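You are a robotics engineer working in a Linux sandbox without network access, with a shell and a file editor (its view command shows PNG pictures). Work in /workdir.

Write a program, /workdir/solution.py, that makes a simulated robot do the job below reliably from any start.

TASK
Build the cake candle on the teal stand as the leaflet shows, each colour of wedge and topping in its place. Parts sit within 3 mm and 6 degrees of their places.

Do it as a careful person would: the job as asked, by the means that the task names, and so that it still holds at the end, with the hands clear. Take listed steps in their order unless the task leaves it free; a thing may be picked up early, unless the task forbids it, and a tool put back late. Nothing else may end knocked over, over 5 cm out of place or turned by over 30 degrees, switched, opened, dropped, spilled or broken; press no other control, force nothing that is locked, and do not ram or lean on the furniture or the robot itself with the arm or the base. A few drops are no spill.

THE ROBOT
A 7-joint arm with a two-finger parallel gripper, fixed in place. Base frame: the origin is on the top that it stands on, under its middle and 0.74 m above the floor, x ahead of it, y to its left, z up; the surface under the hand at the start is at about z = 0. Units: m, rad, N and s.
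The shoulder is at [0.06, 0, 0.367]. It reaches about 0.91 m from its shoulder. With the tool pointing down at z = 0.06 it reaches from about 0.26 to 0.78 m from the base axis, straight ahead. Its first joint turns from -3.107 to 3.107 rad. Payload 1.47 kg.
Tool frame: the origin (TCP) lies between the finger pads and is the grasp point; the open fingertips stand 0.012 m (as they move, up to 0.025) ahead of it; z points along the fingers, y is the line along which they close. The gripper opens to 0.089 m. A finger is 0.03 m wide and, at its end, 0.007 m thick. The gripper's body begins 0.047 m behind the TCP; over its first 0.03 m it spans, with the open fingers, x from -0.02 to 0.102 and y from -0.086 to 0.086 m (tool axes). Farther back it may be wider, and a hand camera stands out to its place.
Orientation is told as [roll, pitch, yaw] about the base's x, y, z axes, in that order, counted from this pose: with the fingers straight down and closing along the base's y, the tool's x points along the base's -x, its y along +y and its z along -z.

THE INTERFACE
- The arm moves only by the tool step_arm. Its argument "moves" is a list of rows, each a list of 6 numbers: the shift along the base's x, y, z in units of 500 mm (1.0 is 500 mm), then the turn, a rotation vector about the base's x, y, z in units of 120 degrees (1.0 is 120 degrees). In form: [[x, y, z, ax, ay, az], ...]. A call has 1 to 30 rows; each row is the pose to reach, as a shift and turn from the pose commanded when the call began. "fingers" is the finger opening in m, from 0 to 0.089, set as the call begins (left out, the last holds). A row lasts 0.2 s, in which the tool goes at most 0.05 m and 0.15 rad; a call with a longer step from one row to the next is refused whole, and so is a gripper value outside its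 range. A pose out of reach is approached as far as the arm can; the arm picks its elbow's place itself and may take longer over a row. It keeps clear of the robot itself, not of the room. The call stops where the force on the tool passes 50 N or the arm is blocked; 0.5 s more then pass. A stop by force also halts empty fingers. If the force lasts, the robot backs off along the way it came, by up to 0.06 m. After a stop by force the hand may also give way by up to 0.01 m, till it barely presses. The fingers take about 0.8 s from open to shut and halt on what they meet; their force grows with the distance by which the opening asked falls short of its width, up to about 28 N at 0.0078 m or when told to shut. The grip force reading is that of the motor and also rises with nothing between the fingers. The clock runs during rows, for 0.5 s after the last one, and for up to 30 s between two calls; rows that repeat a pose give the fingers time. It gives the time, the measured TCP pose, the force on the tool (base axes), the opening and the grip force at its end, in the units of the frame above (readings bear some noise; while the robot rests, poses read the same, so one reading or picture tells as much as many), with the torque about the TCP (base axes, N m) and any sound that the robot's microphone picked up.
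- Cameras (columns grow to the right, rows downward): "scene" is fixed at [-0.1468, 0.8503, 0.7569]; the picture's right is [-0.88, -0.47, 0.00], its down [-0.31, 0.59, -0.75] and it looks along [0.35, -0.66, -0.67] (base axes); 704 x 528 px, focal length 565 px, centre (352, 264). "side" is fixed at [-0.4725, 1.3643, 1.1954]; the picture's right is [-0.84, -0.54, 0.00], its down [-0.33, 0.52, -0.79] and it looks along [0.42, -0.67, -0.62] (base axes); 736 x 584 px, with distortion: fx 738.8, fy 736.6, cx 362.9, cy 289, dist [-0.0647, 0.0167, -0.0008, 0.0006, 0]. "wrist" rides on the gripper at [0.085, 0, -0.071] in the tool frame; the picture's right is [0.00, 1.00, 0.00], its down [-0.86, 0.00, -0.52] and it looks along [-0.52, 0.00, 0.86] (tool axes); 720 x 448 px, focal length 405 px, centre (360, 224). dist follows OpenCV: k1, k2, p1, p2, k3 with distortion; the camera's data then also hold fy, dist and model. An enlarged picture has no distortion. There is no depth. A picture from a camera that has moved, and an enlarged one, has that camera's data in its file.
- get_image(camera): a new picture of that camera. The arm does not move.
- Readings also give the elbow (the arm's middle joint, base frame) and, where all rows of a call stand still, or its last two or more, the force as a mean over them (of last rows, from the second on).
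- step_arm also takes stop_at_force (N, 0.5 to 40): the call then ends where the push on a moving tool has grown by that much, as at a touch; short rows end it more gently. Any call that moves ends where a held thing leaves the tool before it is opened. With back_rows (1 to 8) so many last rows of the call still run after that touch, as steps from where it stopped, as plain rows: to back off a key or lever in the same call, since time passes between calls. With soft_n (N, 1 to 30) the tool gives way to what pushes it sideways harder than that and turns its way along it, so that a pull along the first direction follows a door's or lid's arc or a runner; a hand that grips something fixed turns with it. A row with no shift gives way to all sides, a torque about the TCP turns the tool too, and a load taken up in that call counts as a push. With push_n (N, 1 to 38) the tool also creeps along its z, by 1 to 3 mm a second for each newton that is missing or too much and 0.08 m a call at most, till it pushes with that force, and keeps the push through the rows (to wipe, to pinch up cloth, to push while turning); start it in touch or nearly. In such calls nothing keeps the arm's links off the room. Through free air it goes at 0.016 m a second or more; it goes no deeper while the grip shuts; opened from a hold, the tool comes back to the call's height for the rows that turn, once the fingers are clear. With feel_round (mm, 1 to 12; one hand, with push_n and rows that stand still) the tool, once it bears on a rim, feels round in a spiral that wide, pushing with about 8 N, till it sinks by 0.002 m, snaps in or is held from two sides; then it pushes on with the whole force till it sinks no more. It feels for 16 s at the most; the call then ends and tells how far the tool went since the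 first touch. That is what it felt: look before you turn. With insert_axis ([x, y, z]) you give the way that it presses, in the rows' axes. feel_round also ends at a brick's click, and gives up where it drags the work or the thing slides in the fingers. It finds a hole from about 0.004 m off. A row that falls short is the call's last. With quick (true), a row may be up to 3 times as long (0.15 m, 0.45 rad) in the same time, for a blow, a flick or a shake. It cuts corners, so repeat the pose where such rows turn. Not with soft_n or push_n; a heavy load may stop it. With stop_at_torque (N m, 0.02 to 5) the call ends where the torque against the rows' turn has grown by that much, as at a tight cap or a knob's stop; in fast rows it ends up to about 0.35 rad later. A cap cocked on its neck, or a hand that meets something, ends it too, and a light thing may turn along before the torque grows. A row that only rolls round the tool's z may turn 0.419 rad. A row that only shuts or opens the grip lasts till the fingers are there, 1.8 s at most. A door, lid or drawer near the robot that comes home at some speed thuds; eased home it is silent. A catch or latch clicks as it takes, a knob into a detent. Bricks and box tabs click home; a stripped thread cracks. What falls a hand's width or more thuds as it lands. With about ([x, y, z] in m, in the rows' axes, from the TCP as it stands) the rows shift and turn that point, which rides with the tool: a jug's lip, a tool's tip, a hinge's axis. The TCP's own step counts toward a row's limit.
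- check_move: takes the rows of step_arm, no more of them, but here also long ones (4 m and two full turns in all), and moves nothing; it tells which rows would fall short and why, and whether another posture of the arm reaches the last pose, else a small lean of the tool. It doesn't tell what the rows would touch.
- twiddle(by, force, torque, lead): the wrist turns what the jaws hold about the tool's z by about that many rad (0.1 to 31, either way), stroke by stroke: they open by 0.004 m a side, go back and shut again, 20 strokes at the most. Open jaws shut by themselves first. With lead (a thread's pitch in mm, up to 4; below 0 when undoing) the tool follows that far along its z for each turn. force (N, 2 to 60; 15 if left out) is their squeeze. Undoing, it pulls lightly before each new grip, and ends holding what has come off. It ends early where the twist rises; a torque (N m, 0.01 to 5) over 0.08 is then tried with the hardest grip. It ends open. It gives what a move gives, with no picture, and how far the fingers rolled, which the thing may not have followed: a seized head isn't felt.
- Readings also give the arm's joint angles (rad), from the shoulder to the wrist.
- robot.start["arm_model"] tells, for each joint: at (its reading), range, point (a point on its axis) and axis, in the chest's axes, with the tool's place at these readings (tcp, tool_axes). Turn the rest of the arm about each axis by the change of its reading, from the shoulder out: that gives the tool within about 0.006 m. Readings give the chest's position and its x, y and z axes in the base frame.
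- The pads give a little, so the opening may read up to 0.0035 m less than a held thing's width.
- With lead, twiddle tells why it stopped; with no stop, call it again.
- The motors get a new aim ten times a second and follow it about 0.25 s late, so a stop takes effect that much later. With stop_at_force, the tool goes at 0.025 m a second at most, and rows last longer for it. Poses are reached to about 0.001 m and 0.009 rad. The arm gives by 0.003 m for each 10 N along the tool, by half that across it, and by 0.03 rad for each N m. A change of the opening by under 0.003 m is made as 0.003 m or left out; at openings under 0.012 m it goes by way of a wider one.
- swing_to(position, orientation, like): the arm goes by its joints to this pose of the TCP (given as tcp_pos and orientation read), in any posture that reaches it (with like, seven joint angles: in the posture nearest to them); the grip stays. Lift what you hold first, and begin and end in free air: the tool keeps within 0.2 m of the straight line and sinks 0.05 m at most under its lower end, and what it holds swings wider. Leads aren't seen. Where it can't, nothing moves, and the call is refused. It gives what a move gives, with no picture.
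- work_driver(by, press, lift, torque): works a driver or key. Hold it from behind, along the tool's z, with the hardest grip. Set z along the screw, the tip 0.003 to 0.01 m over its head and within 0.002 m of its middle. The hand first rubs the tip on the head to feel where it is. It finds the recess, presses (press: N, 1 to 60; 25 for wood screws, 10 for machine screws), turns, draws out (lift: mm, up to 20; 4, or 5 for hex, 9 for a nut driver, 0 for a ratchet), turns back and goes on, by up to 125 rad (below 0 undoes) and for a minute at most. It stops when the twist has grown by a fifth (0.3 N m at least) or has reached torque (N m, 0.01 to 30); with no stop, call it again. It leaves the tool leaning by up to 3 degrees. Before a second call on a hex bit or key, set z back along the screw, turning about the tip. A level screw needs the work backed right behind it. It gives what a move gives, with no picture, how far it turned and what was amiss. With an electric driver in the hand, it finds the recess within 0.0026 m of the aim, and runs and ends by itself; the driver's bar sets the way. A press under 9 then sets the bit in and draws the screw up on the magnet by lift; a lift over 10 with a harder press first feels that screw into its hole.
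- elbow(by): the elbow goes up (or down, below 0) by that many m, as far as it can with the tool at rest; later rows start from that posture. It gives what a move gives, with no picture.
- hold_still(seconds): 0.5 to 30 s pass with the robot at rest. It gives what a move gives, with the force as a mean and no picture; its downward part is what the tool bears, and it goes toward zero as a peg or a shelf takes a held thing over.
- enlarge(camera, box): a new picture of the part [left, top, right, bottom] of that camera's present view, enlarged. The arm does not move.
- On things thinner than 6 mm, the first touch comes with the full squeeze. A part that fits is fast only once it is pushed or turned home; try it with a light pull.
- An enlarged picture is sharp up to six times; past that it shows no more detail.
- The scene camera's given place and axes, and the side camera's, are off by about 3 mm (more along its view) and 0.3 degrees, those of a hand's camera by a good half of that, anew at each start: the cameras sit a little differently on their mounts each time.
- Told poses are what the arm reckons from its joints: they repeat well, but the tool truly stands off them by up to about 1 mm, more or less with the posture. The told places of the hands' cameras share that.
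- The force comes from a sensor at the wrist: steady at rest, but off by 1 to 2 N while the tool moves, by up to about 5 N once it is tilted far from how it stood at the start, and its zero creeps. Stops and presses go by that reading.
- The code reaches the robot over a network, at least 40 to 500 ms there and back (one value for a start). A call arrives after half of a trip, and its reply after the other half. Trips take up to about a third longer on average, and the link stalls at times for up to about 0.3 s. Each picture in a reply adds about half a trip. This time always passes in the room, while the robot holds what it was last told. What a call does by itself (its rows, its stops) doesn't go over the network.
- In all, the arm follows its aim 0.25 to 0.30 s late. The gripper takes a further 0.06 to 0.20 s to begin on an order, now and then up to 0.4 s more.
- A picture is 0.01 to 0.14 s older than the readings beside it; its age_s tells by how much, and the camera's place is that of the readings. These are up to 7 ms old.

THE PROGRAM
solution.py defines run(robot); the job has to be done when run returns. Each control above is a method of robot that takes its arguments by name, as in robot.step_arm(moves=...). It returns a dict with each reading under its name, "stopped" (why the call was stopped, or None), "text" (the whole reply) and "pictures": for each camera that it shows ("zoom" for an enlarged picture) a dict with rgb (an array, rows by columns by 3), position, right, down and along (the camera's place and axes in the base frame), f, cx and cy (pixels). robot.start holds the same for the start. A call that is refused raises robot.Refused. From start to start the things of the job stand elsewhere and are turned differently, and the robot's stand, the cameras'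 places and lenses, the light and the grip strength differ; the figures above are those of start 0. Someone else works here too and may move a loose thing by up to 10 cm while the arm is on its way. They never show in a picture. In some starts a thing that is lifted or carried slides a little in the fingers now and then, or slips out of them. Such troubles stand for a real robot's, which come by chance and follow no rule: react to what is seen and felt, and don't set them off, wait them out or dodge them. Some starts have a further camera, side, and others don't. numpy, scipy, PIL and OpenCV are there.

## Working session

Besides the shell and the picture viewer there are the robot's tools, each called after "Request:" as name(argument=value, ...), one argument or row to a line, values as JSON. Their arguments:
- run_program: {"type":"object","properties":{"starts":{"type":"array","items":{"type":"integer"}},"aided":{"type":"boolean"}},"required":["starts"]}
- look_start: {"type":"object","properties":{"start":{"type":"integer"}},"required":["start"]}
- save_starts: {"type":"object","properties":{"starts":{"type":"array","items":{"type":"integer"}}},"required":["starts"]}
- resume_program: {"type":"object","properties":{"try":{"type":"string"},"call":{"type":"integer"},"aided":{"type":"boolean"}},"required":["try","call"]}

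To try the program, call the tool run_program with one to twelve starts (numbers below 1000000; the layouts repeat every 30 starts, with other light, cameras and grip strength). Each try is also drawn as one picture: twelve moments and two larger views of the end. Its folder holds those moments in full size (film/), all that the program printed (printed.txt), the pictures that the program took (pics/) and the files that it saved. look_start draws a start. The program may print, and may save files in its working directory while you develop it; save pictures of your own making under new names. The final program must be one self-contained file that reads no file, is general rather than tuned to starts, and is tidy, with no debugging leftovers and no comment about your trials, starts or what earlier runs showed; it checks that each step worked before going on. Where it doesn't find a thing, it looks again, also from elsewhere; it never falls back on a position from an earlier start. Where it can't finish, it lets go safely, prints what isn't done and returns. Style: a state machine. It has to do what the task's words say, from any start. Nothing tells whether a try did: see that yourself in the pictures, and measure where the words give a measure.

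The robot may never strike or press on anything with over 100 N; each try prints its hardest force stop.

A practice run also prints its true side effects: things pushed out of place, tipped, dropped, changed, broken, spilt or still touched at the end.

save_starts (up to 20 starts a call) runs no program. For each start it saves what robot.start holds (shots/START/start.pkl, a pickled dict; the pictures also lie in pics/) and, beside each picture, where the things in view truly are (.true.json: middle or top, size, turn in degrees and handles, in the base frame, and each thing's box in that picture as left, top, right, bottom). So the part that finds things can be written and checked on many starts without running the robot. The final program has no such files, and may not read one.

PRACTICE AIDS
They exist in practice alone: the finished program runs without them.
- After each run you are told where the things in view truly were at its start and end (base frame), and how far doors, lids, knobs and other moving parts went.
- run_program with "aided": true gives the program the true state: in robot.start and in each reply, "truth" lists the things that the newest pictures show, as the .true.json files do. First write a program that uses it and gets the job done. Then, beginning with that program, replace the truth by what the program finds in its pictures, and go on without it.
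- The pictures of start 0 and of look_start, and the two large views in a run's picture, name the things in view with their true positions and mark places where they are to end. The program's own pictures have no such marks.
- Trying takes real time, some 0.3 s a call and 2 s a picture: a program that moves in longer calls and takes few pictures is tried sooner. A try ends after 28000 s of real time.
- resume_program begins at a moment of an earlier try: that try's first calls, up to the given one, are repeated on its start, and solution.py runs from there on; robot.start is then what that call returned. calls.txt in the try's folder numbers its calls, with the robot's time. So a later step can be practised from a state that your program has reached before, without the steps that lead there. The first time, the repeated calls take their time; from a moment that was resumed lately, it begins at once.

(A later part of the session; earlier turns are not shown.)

```bash
cd /workdir && ls && cat build.sh && wc -l src/*.py
```

```text
base0.py
build.sh
colstat.py
colstat2.py
data.py
dev.py
exp1.py
exp2.py
exp3.py
findtest.py
fingercal.py
geo.py
handview.py
layouts.py
leaf.py
lib.py
mkexp.py
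mont.py
pics
plantest.py
plotlay.py
runs
shots
solution.py
src
start0
tmp
truth.py
v2.py
#!/bin/bash
cd /workdir; cat src/m[0-9]*.py > ${1:-lib.py}
  257 src/m1_shapes.py
  128 src/m2_arm.py
  285 src/m3_view.py
  195 src/m4_find.py
  283 src/m5_plan.py
 1148 total
```

```bash
cd /workdir && cat src/m1_shapes.py src/m2_arm.py
```

```text
"""Build the wax cake candle on its stand.

The program is a state machine (class Job).  It finds the parts with the wrist
camera by fitting their shapes to the pictures, plans each transfer against a
model of the hand, the arm and the table, and looks at every part again before
it is gripped, before it is set down and after it is let go.
Lengths are metres, angles radians, poses 4 x 4 matrices in the base frame.
"""
import functools
import itertools
from dataclasses import dataclass

import cv2
import numpy as np
from scipy import ndimage
from scipy.spatial import ConvexHull, KDTree
from scipy.spatial.transform import Rotation

MM = 0.001
DEG = np.pi / 180
EX, EY, EZ = np.eye(3)


# ---------------------------------------------------------------- geometry

def turn(vector):
    """Rotation matrices from rotation vectors."""
    return Rotation.from_rotvec(vector).as_matrix()


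def turn_vector(matrix):
    return Rotation.from_matrix(matrix).as_rotvec()


def pose(position=(0, 0, 0), rotation=None):
    result = np.eye(4)
    result[:3, 3] = position
    if rotation is not None:
        result[:3, :3] = rotation
    return result


def flat_pose(x, y, z, yaw):
    return pose((x, y, z), turn(yaw * EZ))


def shifted(poses, shift):
    result = np.array(poses)
    result[..., :3, 3] += shift
    return result


def place(poses, points):
    """Points given in the frame of one or many poses, in the outer frame."""
    points = np.asarray(points, float)
    if points.ndim == 1:
        return poses[..., :3, :3] @ points + poses[..., :3, 3]
    return points @ np.swapaxes(poses[..., :3, :3], -1, -2) + poses[..., None, :3, 3]


def norm(vectors):
    return np.linalg.norm(vectors, axis=-1)


def unit(vectors):
    return vectors / np.maximum(norm(vectors), 1e-12)[..., None]


def heading(angle):
    return np.array([np.cos(angle), np.sin(angle), 0.0])


def bearing(vector):
    return np.arctan2(vector[..., 1], vector[..., 0])


def wrap(angle, period=2 * np.pi):
    return (angle + period / 2) % period - period / 2


def yaw_of(frame):
    return bearing(frame[..., :3, 0])


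def tilt_of(frame):
    return np.arccos(np.clip(frame[..., 2, 2], -1, 1))


def box(xs, ys, zs):
    """Corners of a box given in millimetres."""
    return np.array(list(itertools.product(xs, ys, zs)), float) * MM


def prism(outline, low, high):
    """Corners of an upright prism given in millimetres."""
    return np.array([(x, y, z) for z in (low, high) for x, y in outline]) * MM


def lathe(profile, sides=20, centre=(0, 0)):
    """Corners of a turned shape from (height, radius) pairs in millimetres."""
    return np.array([(centre[0] + r * np.cos(a), centre[1] + r * np.sin(a), z)
                     for z, r in profile for a in circle(sides)]) * MM


def chunks(count, size):
    return [slice(start, start + size) for start in range(0, count, size)]


def grid(*axes):
    """All points whose coordinates come from the given lists."""
    return np.stack(np.meshgrid(*axes, indexing="ij"), -1).reshape(-1, len(axes))


def span(reach, step):
    count = round(reach / step)
    return np.arange(-count, count + 1) * step


def circle(count):
    return np.arange(count) * 2 * np.pi / count


def skin(corners, step):
    """Points about a step apart on the surface of a convex piece."""
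    points = []
    for a, b, c in corners[ConvexHull(corners).simplices]:
        count = int(max(norm(a - b), norm(b - c), norm(c - a)) / step * 1.5) + 2
        shares = grid(*[np.linspace(0, 1, count)] * 2)
        points.append(a + shares[shares.sum(1) < 1.001] @ [b - a, c - a])
    points = np.vstack([corners] + points)
    return points[np.unique(np.round(points / step), axis=0, return_index=True)[1]]


# ---------------------------------------------------------------- the kit

@dataclass(eq=False)
class Kind:
    """A sort of thing.  Its frame has z up its axis and the origin at its foot."""
    name: str
    family: str
    colour: str
    solids: list        # convex pieces that make up its bulk
    painted: list       # convex pieces, or flat faces, that show its colour
    holes: tuple = ()   # flat circles that show dark
    rests: tuple = ()   # rotation vectors of the ways it can lie on a table
    turns: int = 1      # how many times a turn about its axis repeats it; 0 if round
    count: int = 1
    grain: float = 2 * MM

    def corners(self):
        return np.vstack(self.solids)

    def middle(self):
        return (self.solids[0].min(0) + self.solids[0].max(0)) / 2

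    def radius(self):
        return norm(self.corners - self.middle).max()

    def walls(self):
        return [np.unique(ConvexHull(s).equations.round(6), axis=0) for s in self.solids]

    def cloud(self):
        return np.vstack([skin(solid, self.grain) for solid in self.solids])

    def resting(self, spot, rotation, height=0.0):
        """The frame in which it is turned so and lies with its middle over a spot."""
        origin = np.r_[spot[:2], 0] - rotation @ self.middle
        origin[2] = height - (self.corners @ rotation[2]).min()
        return pose(origin, rotation)


@dataclass(eq=False)
class Thing:
    kind: Kind
    frame: np.ndarray

    @property
    def middle(self):
        return place(self.frame, self.kind.middle)

    @property
    def upright(self):
        return tilt_of(self.frame) < 25 * DEG

    def holds(self, points):
        """Whether each point lies inside the thing."""
        local = place(np.linalg.inv(self.frame), points)
        return np.any([(local @ walls[:, :3].T + walls[:, 3]).max(-1) < 0
                       for walls in self.kind.walls], 0)


WEDGE_OUTLINE = [(-23.8, -9.5), (-23.8, 9.5), (-22.0, 11.3)] + [
    (71 * np.cos(a) - 46.8, 71 * np.sin(a)) for a in np.linspace(27.6, -27.6, 9) * DEG
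] + [(-22.0, -11.3)]
WEDGE_HOLE = np.array([6.0, 0, 40]) * MM
WEDGE_RESTS = (90 * DEG * heading(30 * DEG), -90 * DEG * heading(-30 * DEG),
               90 * DEG * EY, -90 * DEG * EY, 169.5 * DEG * EY)
PEG_LENGTH = 8.9 * MM
PEG = lathe([(0, 2.5), (1, 3.4), (9.5, 3.4)], 12)
STRAWBERRY = lathe([(8.9, 7.5), (11, 10), (15, 11.3), (19, 11.3), (24.2, 10.4), (28.7, 8.3),
                    (32.2, 5.8), (34.4, 3), (35, 1)])
BLUEBERRY = lathe([(8.8, 5), (9.8, 7), (12, 8.8), (15, 9.9), (17.8, 10.2), (20.6, 9.9),
                   (23.6, 8.6), (26.4, 6), (27.4, 3.5)])
SWIRL = lathe([(8.8, 9.2), (12.6, 11.6), (19.6, 10.5), (24.6, 7.5), (29, 3.9), (33, 1)], 16)
CANDLE_HEIGHT = 70 * MM
PETALS = [lathe([(0, 7.5), (11.8, 7.5), (13, 6.3)], 14, 10 * heading(a)[:2]) for a in circle(6)]


def tilts(*degrees):
    return tuple(d * DEG * EY for d in degrees)


def wedge_kind(colour):
    return Kind(colour + " wedge", "wedge", colour,
                [prism(WEDGE_OUTLINE, 0, 40), lathe([(40, 1.2), (47, 1.2)], 6, (-14.5, 0))],
                [prism(0.985 * np.array(WEDGE_OUTLINE), 39.6, 39.6)], [lathe([(38.4, 4.2)], 16, (6, 0))],
                WEDGE_RESTS, count=2)


def topping_kind(name, colour, body, rests):
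    return Kind(name, "topping", colour, [body, PEG], [body, PEG], rests=rests, turns=0, count=2)


KINDS = {kind.name: kind for kind in (
    wedge_kind("pink"), wedge_kind("brown"), wedge_kind("yellow"),
    Kind("candle", "candle", "white",
         [lathe([(0, 21), (68.5, 21), (70, 19.5)], 28), lathe([(70, 1.3), (90, 1.3)], 6)],
         [lathe([(69.4, 19.6)], 28)], rests=tilts(90), turns=0),
    topping_kind("strawberry", "red", STRAWBERRY, tilts(122)),
    topping_kind("blueberry", "blue", BLUEBERRY, tilts(82, 127)),
    topping_kind("cream swirl", "white", SWIRL, tilts(53, 128)),
    Kind("flower", "flower", "purple", [np.vstack(PETALS)],
         PETALS + [lathe([(0, 12), (13, 12)], 6)], turns=6),
)}

STAND_FLOOR = 30 * MM
STAND = Kind("stand", "stand", "teal",
             [lathe([(25, 80), (36, 80)], 60), lathe([(0, 50), (25, 50)])],
             [lathe([(36, 79.7)], 90)], turns=0, grain=3 * MM)
RACK_HOLES = np.array([(x, 0, 18) for x in range(-125, 126, 50)]) * MM
RACK_BAR = box((-150, 150), (-20, 20), (0, 18))
RACK = Kind("rack", "rack", "rack", [RACK_BAR], [RACK_BAR[1::2]],
            [lathe([(-1.6, 4.2)], 16) + hole for hole in RACK_HOLES], turns=2, grain=3 * MM)
LEAFLET_FACE = np.array([(x, y, z) for x in (-210, 210) for y, z in ((0, 0), (141, 265))]) * MM
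LEAFLET = Kind("leaflet", "leaflet", "white",
               [np.vstack([LEAFLET_FACE, box((-210, 210), (193,), (0,))])], [LEAFLET_FACE],
               grain=5 * MM)
WALL_BEHIND_LEAFLET = 0.19
ROBOT = Kind("robot", "robot", "black",
             [box((-140, 140), (-130, 213), (70, 100)), lathe([(0, 90), (70, 90)], 20, (60, 0)),
              lathe([(100, 68), (440, 68)], 16, (60, 0)),
              lathe([(100, 35), (900, 35)], 10, (-100, 170))], [], grain=6 * MM)


# ---------------------------------------------------------------- the arm

TOOL_DOWN = np.diag([-1.0, 1.0, -1.0])
FULLY_OPEN = 0.089
CAMERA = pose((0.085, 0, -0.071), turn(-31.1 * DEG * EY) @ turn(90 * DEG * EZ))


def fingertip(opening):
    """How far the fingertips stand ahead of the TCP."""
    return np.sqrt(0.0547 ** 2 - ((opening - 0.017) / 2) ** 2) - 0.0292


def finger_kind(side):
    """One finger's rubber, plate and backing, from the middle of its tip's inner edge."""
    pieces = []
    for half, end, corner, faces in ((13.9, -1.6, 1.5, (0.1, 2.1)), (15.7, -0.6, 3, (2.1, 7.3)),
                                     (8.5, -9.3, 3.5, (5, 13.7))):
        arc = [(half - corner * (1 - np.cos(a)), end - corner * (1 - np.sin(a)))
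               for a in np.linspace(0, 90 * DEG, 4)] + [(half, -40)]
        pieces.append(np.array([(way * x, side * y, z) for x, z in arc for way in (1, -1)
                                for y in faces]) * MM)
    return Kind("finger", "finger", "black", pieces, pieces)


FINGERS = {side: finger_kind(side) for side in (1, -1)}


class Kinematics:
    """Forward and inverse kinematics for many postures at once."""

    def __init__(self, start):
        model = start["arm_model"]
        chest = pose(start["chest position"], np.array(start["chest axes"]).T)
        self.at = np.array(model["at"])
        self.limits = np.array(model["range"])
        self.points = place(chest, model["point"])
        self.axes = unit(np.array(model["axis"]) @ chest[:3, :3].T)
        self.tool = chest @ pose(model["tcp"], np.array(model["tool_axes"]).T)
        self.shoulder = self.points[1]

    def forward(self, joints):
        """Tool poses, and a point and the direction of each joint's axis."""
        count = len(joints)
        link = np.tile(np.eye(4), (count, 1, 1))
        points, axes = np.empty((2, count, 7, 3))
        for j in range(7):
            points[:, j] = place(link, self.points[j])
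            axes[:, j] = link[:, :3, :3] @ self.axes[j]
            spin = turn((joints[:, j, None] - self.at[j]) * self.axes[j])
            link[:, :3, :3] = link[:, :3, :3] @ spin
            link[:, :3, 3] = points[:, j] - link[:, :3, :3] @ self.points[j]
        return link @ self.tool, points, axes

    def solve(self, goals, seeds=None):
        """Elbow-up postures for tool poses, and which of them reach their pose."""
        if seeds is None:
            joints = np.tile([0, 0.6, 0, 1.9, 0, 0.7, 0], (len(goals), 1))
            joints[:, 0] = bearing(place(goals, (0, 0, -0.25)) - self.shoulder)
            rest = np.swapaxes(self.forward(joints)[0][:, :3, :3], 1, 2) @ goals[:, :3, :3]
            joints[:, 6] = np.arctan2(rest[:, 1, 0] - rest[:, 0, 1], rest[:, 0, 0] + rest[:, 1, 1])
        else:
            joints = np.array(seeds)
        low, high = self.limits[:6].T + [[0.1], [-0.1]]
        low[3] = 0.45
        upright = np.array([0, 0, 1, 0, 0.15, 0, 0])
        for pull in [3e-3] * 6 + [3e-4] * 6 + [1e-5] * 4:
            tool, points, axes = self.forward(joints)
            error = np.hstack([goals[:, :3, 3] - tool[:, :3, 3], 0.3 * turn_vector(
                goals[:, :3, :3] @ np.swapaxes(tool[:, :3, :3], 1, 2))])
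            slopes = np.concatenate([np.cross(axes, tool[:, None, :3, 3] - points), 0.3 * axes], 2)
            normal = slopes @ np.swapaxes(slopes, 1, 2) + np.diag(pull * (upright + 0.3))
            push = slopes @ error[..., None] - (pull * upright * joints)[..., None]
            step = np.linalg.solve(normal, push)[..., 0]
            joints += step / np.maximum(np.abs(step).max(1, keepdims=True) / 0.5, 1)
            joints[:, :6] = np.clip(joints[:, :6], low, high)
        if seeds is None:
            joints[:, 6] = wrap(joints[:, 6])
        good = (norm(error) < 1.5 * MM) & (np.abs(joints[:, 6]) < self.limits[6, 1] - 0.15)
        return joints, good & (joints[:, 5] > -1.2) & (joints[:, 5] < 2.4)


class Arm:
    """Moves the robot and keeps its latest readings."""

    def __init__(self, robot):
        self.robot = robot
        self._read(robot.start)
        self.aim = self.tool.copy()

    def _read(self, reply):
        rotation = Rotation.from_euler("xyz", reply["orientation"]).as_matrix() @ TOOL_DOWN
        self.tool = pose(reply["tcp_pos"], rotation)
        self.joints = np.array(reply["joint angles"])
        self.opening = reply["opening"]
        self.force = np.array(reply["wrist_force"])
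        self.stopped = reply["stopped"]

    def _arrive(self, reply, goal):
        self._read(reply)
        arrived = not self.stopped and norm(self.tool[:3, 3] - goal[:3, 3]) < 4 * MM
        self.aim = goal.copy() if arrived else self.tool.copy()
        return arrived

    def swing(self, goal, joints):
        """Go by the joints to a pose; tells whether the tool got there."""
        angles = Rotation.from_matrix(goal[:3, :3] @ TOOL_DOWN).as_euler("xyz")
        try:
            reply = self.robot.swing_to(position=goal[:3, 3].tolist(),
                                        orientation=angles.tolist(), like=joints.tolist())
        except self.robot.Refused as refusal:
            print("swing refused:", refusal)
            return False
        return self._arrive(reply, goal)

    def slide(self, goal, speed=0.1, rests=0, **options):
        """Go straight to a pose; tells whether the tool got there."""
        shift = goal[:3, 3] - self.aim[:3, 3]
        spin = turn_vector(goal[:3, :3] @ self.aim[:3, :3].T)
        count = int(np.clip(np.ceil(max(norm(shift) / (0.2 * speed), norm(spin) / 0.1)),
                            1, 30 - rests))
        whole = np.r_[shift / 0.5, spin / (120 * DEG)]
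        rows = [(whole * min(k / count, 1)).tolist() for k in range(1, count + rests + 1)]
        return self._arrive(self.robot.step_arm(moves=rows, **options), goal)

    def fingers(self, opening):
        return self.slide(self.aim, rests=2, fingers=float(np.clip(opening, 0, FULLY_OPEN)))
```

```bash
cd /workdir && cat src/m3_view.py src/m4_find.py
```

```text
# ---------------------------------------------------------------- pictures

# Each colour is a line from lit to shaded in (log R/G, log G/B, log G), counted
# from the colour of the table in the same picture, with its spread about that line.
SHADES = {
    "wood": (0.030, [(-0.03, -0.06, 0.3), (0, 0, 0), (0.05, 0.12, -0.5), (0.08, 0.17, -1.2),
                     (0, 0, -1.2), (0, 0, 0)]),
    "rack": (0.025, [(0.06, 0.02, 0.15), (0.15, 0.19, -0.55), (0.2, 0.24, -1.1)]),
    "white": (0.035, [(-0.14, -0.3, 0.5), (-0.09, -0.19, 0.2), (-0.04, -0.11, -0.4),
                      (-0.11, -0.25, -0.6), (-0.11, -0.25, 0.1)]),
    "black": (0.055, [(-0.15, -0.33, -0.8), (-0.08, -0.2, -1.6), (0, -0.15, -3)]),
    "brown": (0.040, [(-0.02, -0.28, -0.3), (0.2, -0.12, -1.15), (0.27, -0.02, -1.7)]),
    "pink": (0.060, [(0.2, -0.42, 0.2), (0.42, -0.5, -0.3), (0.45, -0.3, -0.9)]),
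    "yellow": (0.045, [(-0.03, 0.22, 0.35), (0.03, 0.66, 0.1), (0.09, 0.75, -0.6)]),
    "red": (0.120, [(0.75, -0.15, -0.8), (1.25, -0.3, -1.5), (1.0, 0, -2.3)]),
    "blue": (0.070, [(-0.12, -0.62, -0.5), (-0.28, -0.88, -0.9), (-0.15, -0.65, -1.8)]),
    "purple": (0.050, [(0.02, -0.6, 0.1), (0.12, -0.73, -0.3), (0.16, -0.62, -1.1)]),
    "teal": (0.045, [(-0.25, -0.28, 0.5), (-0.32, -0.26, 0.1), (-0.34, -0.2, -1.0)]),
}
COLOURS = list(SHADES) + ["other"]
SHADE_LOW = np.array([-0.8, -1.3, -3.0])
SHADE_STEP = np.array([0.0125, 0.0125, 0.1])
SHADE_CELLS = np.array([192, 192, 40])


@functools.cache
def colour_table():
    """The number of the nearest colour for each cell of the colour space."""
    scale = np.array([1, 0.75, 0.2], np.float32)
    cells = (np.indices(SHADE_CELLS).reshape(3, -1).T + 0.5) * SHADE_STEP + SHADE_LOW
    cells = cells.astype(np.float32) * scale
    least = np.full(len(cells), 5.0, np.float32)
    table = np.full(len(cells), COLOURS.index("other"), np.uint8)
    for number, (spread, line) in enumerate(SHADES.values()):
        for start, end in itertools.pairwise(np.array(line, np.float32) * scale):
            share = np.clip((cells - start) @ (end - start) / norm(end - start) ** 2, 0, 1)
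            distance = norm(cells - start - share[:, None] * (end - start)) / spread
            table[distance < least] = number
            least = np.minimum(least, distance)
    return table.reshape(SHADE_CELLS)


def label_colours(rgb):
    """The number of the colour of each pixel."""
    smooth = cv2.GaussianBlur(rgb.astype(np.float32), (0, 0), 0.8)
    red, green, blue = np.moveaxis(np.log(smooth + 4), 2, 0)
    shades = np.dstack([red - green, green - blue, green])
    some = shades[::4, ::4].reshape(-1, 3)
    wooden = np.all((some > (0.03, 0.2, 4.0)) & (some < (0.3, 0.58, 5.5)), 1)
    shades -= np.median(some[wooden], 0) if wooden.sum() > 200 else (0.15, 0.32, 5.0)
    clipped = smooth[..., 0] > 247
    shades[clipped, 0] = np.maximum(shades[clipped, 0], np.minimum(shades[clipped, 1] / 2, 0))
    cell = np.clip(((shades - SHADE_LOW) / SHADE_STEP).astype(int), 0, SHADE_CELLS - 1)
    return colour_table()[cell[..., 0], cell[..., 1], cell[..., 2]]


class View:
    """A picture of the wrist camera, with the colour of each pixel."""

    def __init__(self, picture, mount, tool, opening):
        self.tool, self.opening = tool, opening
        axes = np.array([picture[name] for name in ("right", "down", "along")]).T
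        self.told = pose(picture["position"], turn(turn_vector(axes)))
        self.camera = self.told @ mount
        self.focal = picture["f"]
        self.centre = np.array([picture["cx"], picture["cy"]]) - 0.5
        self.rgb = np.ascontiguousarray(picture["rgb"])
        self.size = np.array(self.rgb.shape[1::-1])
        self.labels = label_colours(self.rgb)
        black = cv2.morphologyEx(self.mask("black"), cv2.MORPH_OPEN, np.ones((25, 25)))
        near = cv2.dilate(black, np.ones((41, 41))) & self.mask("black")
        self.shielded = cv2.dilate(near, np.ones((7, 7)))

    @property
    def eye(self):
        return self.camera[:3, 3]

    def mask(self, *colours):
        return np.isin(self.labels, [COLOURS.index(c) for c in colours]).astype(np.uint8)

    def depth(self, points):
        return np.maximum((points - self.eye) @ self.camera[:3, 2], 5 * MM)

    def project(self, points):
        across = (points - self.eye) @ self.camera[:3, :2]
        return self.centre + self.focal * across / self.depth(points)[..., None]

    def on_level(self, pixels, height):
        """Where the rays through pixels meet a level."""
        rays = (pixels - self.centre) / self.focal @ self.camera[:3, :2].T + self.camera[:3, 2]
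        return self.eye + rays * (height - self.eye[2]) / np.minimum(rays[..., 2:], -0.05)

    def pick(self, image, pixels):
        cell = np.clip(np.rint(pixels), 0, self.size - 1).astype(int)
        return image[cell[..., 1], cell[..., 0]]

    def frames(self, pixels, border=3):
        return np.all((pixels > border) & (pixels < self.size - 1 - border), -1)

    def shows(self, pixels):
        """Whether pixels are in the picture and not on the fingers or the robot's plate."""
        return self.frames(pixels) & (self.pick(self.shielded, pixels) == 0)

    def hides(self, things, points):
        """Whether any of the things stands between the camera and each point."""
        hidden = np.zeros(len(points), bool)
        for thing in things:
            inverse = np.linalg.inv(thing.frame)
            eye, ends = place(inverse, self.eye), place(inverse, points)
            near = norm(np.cross(unit(ends - eye), thing.kind.middle - eye)) < thing.kind.radius
            for walls in thing.kind.walls if near.any() else ():
                outside = walls[:, :3] @ eye + walls[:, 3] - 0.7 * MM
                rate = (ends[near] - eye) @ walls[:, :3].T + 1e-12
                enter = np.where(rate < 0, -outside / rate, 0).max(1)
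                leave = np.where(rate > 0, -outside / rate, 1).min(1)
                hidden[near] |= enter < np.minimum(leave, 1 - 2 * MM / norm(ends[near] - eye))
        return hidden

    def polygon(self, corners):
        """The corners that bound a convex piece in the picture, in order, and their pixels."""
        pixels = self.project(corners)
        order = cv2.convexHull(pixels.astype(np.float32), returnPoints=False)[:, 0]
        return corners[order], pixels[order]

    def outline(self, frame, pieces, count):
        """Points along the joint outline of convex pieces, their pixels and outward normals."""
        polygons = [self.polygon(place(frame, piece)) for piece in pieces]
        sides = [np.roll(pixels, -1, 0) - pixels for _, pixels in polygons]
        normals = [unit(side[:, ::-1] * (1, -1)) for side in sides]
        step = max(sum(norm(side).sum() for side in sides) / count, 1.0)
        found = []
        for k, (corners, _) in enumerate(polygons):
            ends = np.r_[0, np.cumsum(norm(sides[k]))]
            along = np.interp(np.arange(step / 2, ends[-1], step), ends, np.arange(len(ends)))
            side = along.astype(int)
            points = corners[side] + (along - side)[:, None] * (
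                np.roll(corners, -1, 0) - corners)[side]
            pixels = self.project(points)
            free = np.ones(len(points), bool)
            for other, (_, bounds) in enumerate(polygons):
                if other != k:
                    free &= (pixels @ normals[other].T
                             - np.sum(bounds * normals[other], 1)).max(1) > 0.7
            found.append((points[free], pixels[free], normals[k][side][free]))
        return [np.concatenate(column) for column in zip(*found)]

    def paint(self, things, margin):
        """A mask of the pixels that the things cover."""
        image = np.zeros(self.labels.shape, np.uint8)
        for thing in things:
            for solid in thing.kind.solids:
                pixels = self.polygon(place(thing.frame, solid))[1]
                cv2.fillConvexPoly(image, np.clip(pixels, -3e4, 3e4).round().astype(np.int32), 1)
        return cv2.dilate(image, np.ones((2 * margin + 1,) * 2))


# ---------------------------------------------------------------- fitting shapes to pictures

def match(kind, frame, views, others=(), shifts=np.zeros((1, 3)), slack=1.5 * MM, held=False):
    """For each shift of a frame and each view: the share of the outline that is in sight,
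    and how much more of the kind's colour lies just inside it than just outside."""
    middle = place(frame, kind.middle)
    sights, scores = np.zeros((2, len(shifts), len(views)))
    for k, view in enumerate(views):
        gap = max(slack * view.focal / view.depth(middle), 1.5)
        moves = (view.project(middle + shifts) - view.project(middle))[:, None]
        shares = []
        for pieces, side in ((kind.painted, -1), (kind.solids, 1)):
            points, pixels, normals = view.outline(frame, pieces, 60)
            samples = pixels + side * gap * normals + moves
            seen = view.frames(samples) if held else view.shows(samples)
            seen &= ~view.hides(others, points)
            if side > 0:
                alike = [other for other in others if other.kind.colour == kind.colour]
                seen &= ~view.hides(alike, view.on_level(pixels + gap * normals, 0))
            coloured = view.pick(view.labels, samples) == COLOURS.index(kind.colour)
            shares.append((coloured & seen).sum(1) / (seen.sum(1) + 1))
            if side < 0:
                sights[:, k] = seen.sum(1) / max(len(points), 1)
        scores[:, k] = shares[0] - shares[1]
    return sights, scores


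def agreement(sights, scores):
    """One score for all views, which is lower where little was in sight."""
    return np.sum(sights * scores, -1) / np.maximum(sights.sum(-1) + 0.05, 0.7)


def best_match(kind, frames, views, others, shifts, **options):
    """The shifted frame that agrees best with the views, and its score."""
    scores = np.array([agreement(*match(kind, frame, views, others, shifts, **options))
                       for frame in frames])
    best = np.argmax(scores.max(1))
    plateau = scores[best] > scores[best].max() - 0.02
    return shifted(frames[best], shifts[plateau].mean(0)), scores[best].max()


def edges(thing, view, others, reach, held=False):
    """Colour edges near a thing's outline: points of the outline, how many pixels each
    moves across it for a shift in space, how far off the edge lies, and how clear it is."""
    kind = thing.kind
    found = [view.outline(thing.frame, kind.painted, 160)]
    if (view.eye - thing.middle) @ thing.frame[:3, 2] > 0:
        found += [view.outline(thing.frame, [hole], 20) for hole in kind.holes]
    points, pixels, normals = (np.concatenate(column) for column in zip(*found))
    seen = (view.frames(pixels, 6) if held else view.shows(pixels)) & ~view.hides(others, points)
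    if seen.sum() < 8:
        return np.zeros((0, 3)), np.zeros((0, 3)), np.zeros(0), np.zeros(0)
    points, pixels, normals = points[seen], pixels[seen], normals[seen]
    offsets = span(reach + 1.5, 0.5)
    samples = pixels[:, None] + offsets[:, None] * normals[:, None]
    beside = normals[:, None, ::-1] * (1, -1)
    profile = sum(cv2.remap(view.rgb, (samples + k * beside).astype(np.float32), None,
                            cv2.INTER_LINEAR).astype(float) for k in (-1, 0, 1)) / 3
    change = profile[:, 4:] - profile[:, :-4]
    contrast = norm(change - 0.6 * change.mean(2, keepdims=True))
    offsets = offsets[2:-2]
    peaks = (contrast[:, 1:-1] >= contrast[:, :-2]) & (contrast[:, 1:-1] > contrast[:, 2:])
    merit = peaks * np.sqrt(contrast[:, 1:-1]) * np.exp(-0.5 * (offsets[1:-1] / reach) ** 2)
    rows, peak = np.arange(len(points)), merit.argmax(1) + 1
    before, top, after = (contrast[rows, peak + k] for k in (-1, 0, 1))
    offset = offsets[peak] + 0.25 * np.clip(
        (after - before) / np.maximum(2 * top - before - after, 1e-6), -1, 1)
    clear = np.clip((top - 4) / 12, 0, 1) * (merit.max(1) > 0)
    outward = np.sum(normals * (pixels - view.centre), 1, keepdims=True)
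    slopes = np.hstack([view.focal * normals, -outward]) @ view.camera[:3, :3].T
    return points, slopes / view.depth(points)[:, None], offset, clear


def twist(frame, centre, motion):
    """A frame after a shift and a turn about a centre, six numbers in all."""
    rotation = turn(motion[3:])
    return pose(centre + motion[:3] - rotation @ centre, rotation) @ frame


def robust_step(slopes, offsets, weights, so_far):
    """Least squares that heeds outliers little, for unknowns of unit spread."""
    step, trust = np.zeros(len(so_far)), weights
    for spread in (1.5, 1.0, 0.7, 0.7):
        trust = weights / (1 + ((offsets - slopes @ step) / spread) ** 2)
        weighted = slopes.T * trust
        step = np.linalg.solve(weighted @ slopes + np.eye(len(step)), weighted @ offsets - so_far)
    return step, trust


def freedom(shifts=(), turns=()):
    """The motions a fit may make, each as long as it is likely."""
    return np.array([np.r_[s, 0, 0, 0] for s in shifts] + [np.r_[0, 0, 0, t] for t in turns]).T


def refine(thing, views, others, motions, held=False):
    """Moves a thing onto the edges in the views; tells what share of its outline found one."""
    start, centre = thing.frame, thing.middle
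    amounts = np.zeros(motions.shape[1])
    for reach in (4, 3, 2, 2):
        points, slopes, offsets, clear = (np.concatenate(column) for column in zip(
            *[edges(thing, view, others, reach, held) for view in views]))
        slopes = np.hstack([slopes, np.cross(points - thing.middle, slopes)]) @ motions
        step, trust = robust_step(slopes, offsets, clear, amounts)
        amounts += step
        thing.frame = twist(start, centre, motions @ amounts)
    return trust.sum() / max(len(trust), 30)


def calibrate(views):
    """How the camera truly sits on the hand, from the outline of the fingers in the views."""
    spreads = np.array([1.5] * 3 + [2] * 3) * MM
    amounts = np.zeros(6)
    for reach in (10, 6, 4, 3, 2):
        blocks = []
        for view, side in itertools.product(views, (1, -1)):
            pad = pose((0, side * view.opening / 2, fingertip(view.opening)))
            points, slopes, offsets, clear = edges(Thing(FINGERS[side], view.tool @ pad), view,
                                                   (), reach, held=True)
            clear *= place(np.linalg.inv(view.tool @ pad), points)[:, 2] > -0.03
            moved = np.hstack([slopes @ view.told[:3, :3],
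                               np.cross(points - view.eye, slopes) @ view.told[:3, :3]])
            blocks.append((-moved * spreads, offsets, 0.1 * clear))
        amounts += robust_step(*(np.concatenate(column) for column in zip(*blocks)), amounts)[0]
        mount = twist(np.eye(4), np.zeros(3), amounts * spreads)
        for view in views:
            view.camera = view.told @ mount
    return mount


# ---------------------------------------------------------------- finding things

ON_TABLE = freedom((5 * MM * EX, 5 * MM * EY), (0.1 * EZ,))
BARE = ("wood", "rack")


def square(reach, step):
    return grid(span(reach, step), span(reach, step), [0])


def colour_share(views, points, colours):
    """In how many views each point has one of the colours, and in how many it is in sight."""
    hits = sights = 0
    for view in views:
        pixels = view.project(points)
        shown = view.shows(pixels)
        hits, sights = hits + shown * view.pick(view.mask(*colours), pixels), sights + shown
    return hits.astype(int), sights


def best_views(views, point, count=4):
    showing = [view for view in views if view.shows(view.project(point))]
    return sorted(showing, key=lambda view: norm(view.eye - point))[:count]


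def spots(kind, views, known):
    """Middles of patches of a kind's colour and about its size, apart from known things."""
    painted = np.vstack(kind.painted)
    height, half = painted[:, 2].mean(), np.ptp(painted[:, :2], axis=0).min() / 2
    found = []
    for view in views:
        mask = view.mask(kind.colour) & ~view.paint(known, 1)
        contours = cv2.findContours(mask, cv2.RETR_EXTERNAL, cv2.CHAIN_APPROX_SIMPLE)[0]
        cv2.drawContours(mask, contours, -1, 1, -1)
        inner = cv2.GaussianBlur(cv2.distanceTransform(mask, cv2.DIST_L2, 5), (0, 0), 1.5)
        rows, columns = np.nonzero((inner >= cv2.dilate(inner, np.ones((9, 9)))) & (inner > 1.5))
        points = view.on_level(np.c_[columns, rows], height)
        size = (inner[rows, columns] + 1) * view.depth(points) / view.focal / half
        found += [(abs(s - 1), p) for s, p in zip(size, points)
                  if 0.4 < s < 1.5 and norm(p[:2]) < 1.1]
    kept = []
    for _, point in sorted(found, key=lambda entry: entry[0]):
        if all(norm(point - other) > 0.7 * half for other in kept):
            kept.append(point)
    return kept


def rest_frames(kind, spot):
    """The ways a thing may stand or lie at a spot of the table."""
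    yaws = np.arange(0, 360 / kind.turns, 10) * DEG if kind.turns else [0]
    rotations = [turn(yaw * EZ) for yaw in yaws]
    if kind.family == "topping":
        rotations += [turn(yaw * EZ) @ turn(rest) for rest in kind.rests for yaw in circle(16)]
    return [kind.resting(spot, rotation) for rotation in rotations]


def locate(kind, spot, views, others, reach=10 * MM):
    """The thing near a spot of the table that fits the views best, and its score."""
    views = best_views(views, np.r_[spot[:2], kind.middle[2]])
    if not views:
        return None, 0.0
    others = [o for o in others if norm((o.middle - spot)[:2]) < o.kind.radius + 0.15]
    frames = rest_frames(kind, spot)
    thing = Thing(kind, best_match(kind, frames, views, others, square(reach, reach / 6))[0])
    refine(thing, views, others, ON_TABLE)
    return thing, agreement(*match(kind, thing.frame, views, others))[0]


def stands_on_table(thing, views):
    """Whether there is bare table round a thing, as there isn't round a printed figure."""
    ring = thing.middle * (1, 1, 0) + np.array(
        [(thing.kind.radius + 12 * MM) * heading(a) for a in circle(24)])
    hits, sights = colour_share(views, ring, BARE)
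    return hits.sum() > 0.3 * sights.sum()


def find(kind, views, known, count):
    """The likeliest few things of a kind on the table, apart from the known ones."""
    found = []
    for spot in spots(kind, views, known):
        others = known + [thing for _, thing in found]
        if any(norm((thing.middle - spot)[:2]) < kind.radius / 2 for _, thing in found):
            continue
        if not stands_on_table(Thing(kind, kind.resting(spot, np.eye(3))), views):
            continue
        thing, score = locate(kind, spot, views, others, max(10 * MM, kind.radius / 3))
        if score > 0.5 and all(norm(thing.middle - other.middle) > 14 * MM for other in others):
            found.append((score, thing))
    found.sort(key=lambda entry: -entry[0])
    if DEBUG: print(kind.name, [(round(s, 2), t.middle.round(2).tolist()) for s, t in found[count:]], [round(s, 2) for s, t in found[:count]])
    return [thing for _, thing in found[:count]]


def find_leaflet(views, stand):
    """The leaflet behind the stand: paper along its margins, bare table before its foot."""
    left, top_left, right, top_right = LEAFLET_FACE + np.array(
        [(8, 4, 8), (8, 0, 0), (-8, 4, 8), (-8, 0, 0)]) * MM
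    paper = np.vstack([np.linspace(left, right, 12), np.linspace(left, top_left, 7)[1:5],
                       np.linspace(right, top_right, 7)[1:5]])
    table = np.vstack([grid(span(200, 50), [-10], [0]),
                       grid([-245, -222, 222, 245], [5, 25], [0])]) * MM

    def best(frames):
        shares = []
        for points, colours in ((paper, ("white",)), (table, BARE)):
            hits, sights = colour_share(views, place(frames, points), colours)
            shares.append(np.where(sights > 0, hits / np.maximum(sights, 1), 0.5).mean(1))
        scores = shares[0] * shares[1]
        return frames[scores.argmax()], scores.max()

    turned = np.array([flat_pose(*stand.middle[:2], 0, yaw) for yaw in circle(90)])
    shifts = np.array([pose(s) for s in grid(span(0.14, 0.02), np.arange(0.1, 0.34, 0.012), [0])])
    frame = best((turned[:, None] @ shifts).reshape(-1, 4, 4))[0]
    frame, score = best(frame @ np.array([flat_pose(x, y, 0, yaw) for x, y, yaw in grid(
        span(0.02, 0.004), span(0.012, 0.003), span(4 * DEG, DEG))]))
    if DEBUG: print('leaflet', score)
    if score < 0.7:
        return None
    leaflet = Thing(LEAFLET, frame)
    refine(leaflet, views, (), ON_TABLE)
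    return leaflet


def find_rack(views, known):
    """The wooden bar with holes that lies among the parts."""
    ticks = span(1.0, 5 * MM)
    cells = grid(ticks, ticks, [RACK_HOLES[0, 2]])
    hits, sights = colour_share(views, cells, ("rack",))
    patches, count = ndimage.label(ndimage.binary_opening(
        (hits > 0.5 * sights).reshape(len(ticks), -1), np.ones((3, 3))))
    found = []
    for number in range(1, count + 1):
        patch = cells[patches.ravel() == number]
        if len(patch) < 150:
            continue
        middle = patch.mean(0)
        along = np.linalg.svd(patch - middle, full_matrices=False)[2][0]
        frames = [flat_pose(*middle[:2], 0, bearing(along) + d) for d in span(2 * DEG, DEG)]
        shifts = grid(span(0.06, 0.003), span(0.006, 0.003), [0]) @ frames[2][:3, :3].T
        near = best_views(views, middle)
        frame, score = best_match(RACK, frames, near, known, shifts, slack=4 * MM)
        rack = Thing(RACK, frame)
        found.append((score * refine(rack, near, known, ON_TABLE), rack))
    if DEBUG: print('rack', [round(s, 2) for s, t in found])
    score, rack = max(found, key=lambda entry: entry[0], default=(0, None))
    return rack if score > 0.3 else None


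def rib_bearing(stand, views):
    """The direction of one of the stand's six ribs, which show as dark lines."""
    angles = circle(720)
    polar = grid(angles, np.arange(32, 68) * MM)
    points = stand.frame[:3, 3] + np.c_[polar[:, 1] * np.cos(polar[:, 0]),
                                        polar[:, 1] * np.sin(polar[:, 0]),
                                        np.full(len(polar), STAND_FLOOR + MM)]
    wave = 0
    for view in views:
        pixels = view.project(points)
        light = np.log(view.pick(view.rgb, pixels)[:, 1] + 4.0).reshape(len(angles), -1)
        whole = view.shows(pixels).reshape(len(angles), -1).all(1)
        light = np.median(light, 1)
        dark = np.maximum(ndimage.median_filter(light, 41, mode="wrap") - light, 0) * whole
        sixths = (dark.reshape(6, -1) * np.exp(6j * angles[:120])).sum(1)
        pairs = unit(np.c_[sixths.real, sixths.imag]) @ (1, 1j) * np.sqrt(
            np.minimum(abs(sixths), np.roll(abs(sixths), 3)))
        wave += pairs.sum() / view.depth(stand.middle) ** 2
    return np.angle(wave) / 6


def foreign_points(views, known):
    """Points over the table that look taken up by something other than the known things."""
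    ticks = span(1.0, 12 * MM)
    cells = grid(ticks, ticks, [0])
    hits, sights = colour_share(views, cells, ("wood",))
    wooden = ndimage.binary_opening((hits > 0.7 * sights).reshape(len(ticks), -1), np.ones((3, 3)))
    walls = ConvexHull(cells[wooden.ravel(), :2]).equations

    def over_table(points):
        return (points[:, :2] @ walls[:, :2].T + walls[:, 2]).max(1) < -15 * MM

    columns = cells[over_table(cells)]
    points = (columns[:, None] + np.arange(0.02, 0.16, 0.012)[:, None] * EZ).reshape(-1, 3)
    taken, clear = np.zeros((2, len(points)), int)
    for view in views:
        explained = view.paint(known, 6) | view.mask("wood") | view.shielded
        strange = cv2.dilate(cv2.morphologyEx(1 - explained, cv2.MORPH_OPEN, np.ones((7, 7))),
                             np.ones((7, 7)))
        pixels = view.project(points)
        odd = view.pick(strange, pixels) > 0
        taken += view.frames(pixels) & odd & over_table(view.on_level(pixels, 0))
        clear += view.frames(pixels) & ~odd & (view.pick(view.mask("wood"), pixels) > 0)
    return points[(taken > 0) & (clear == 0)], cells[wooden.ravel() & (hits == sights)]
DEBUG = False
```

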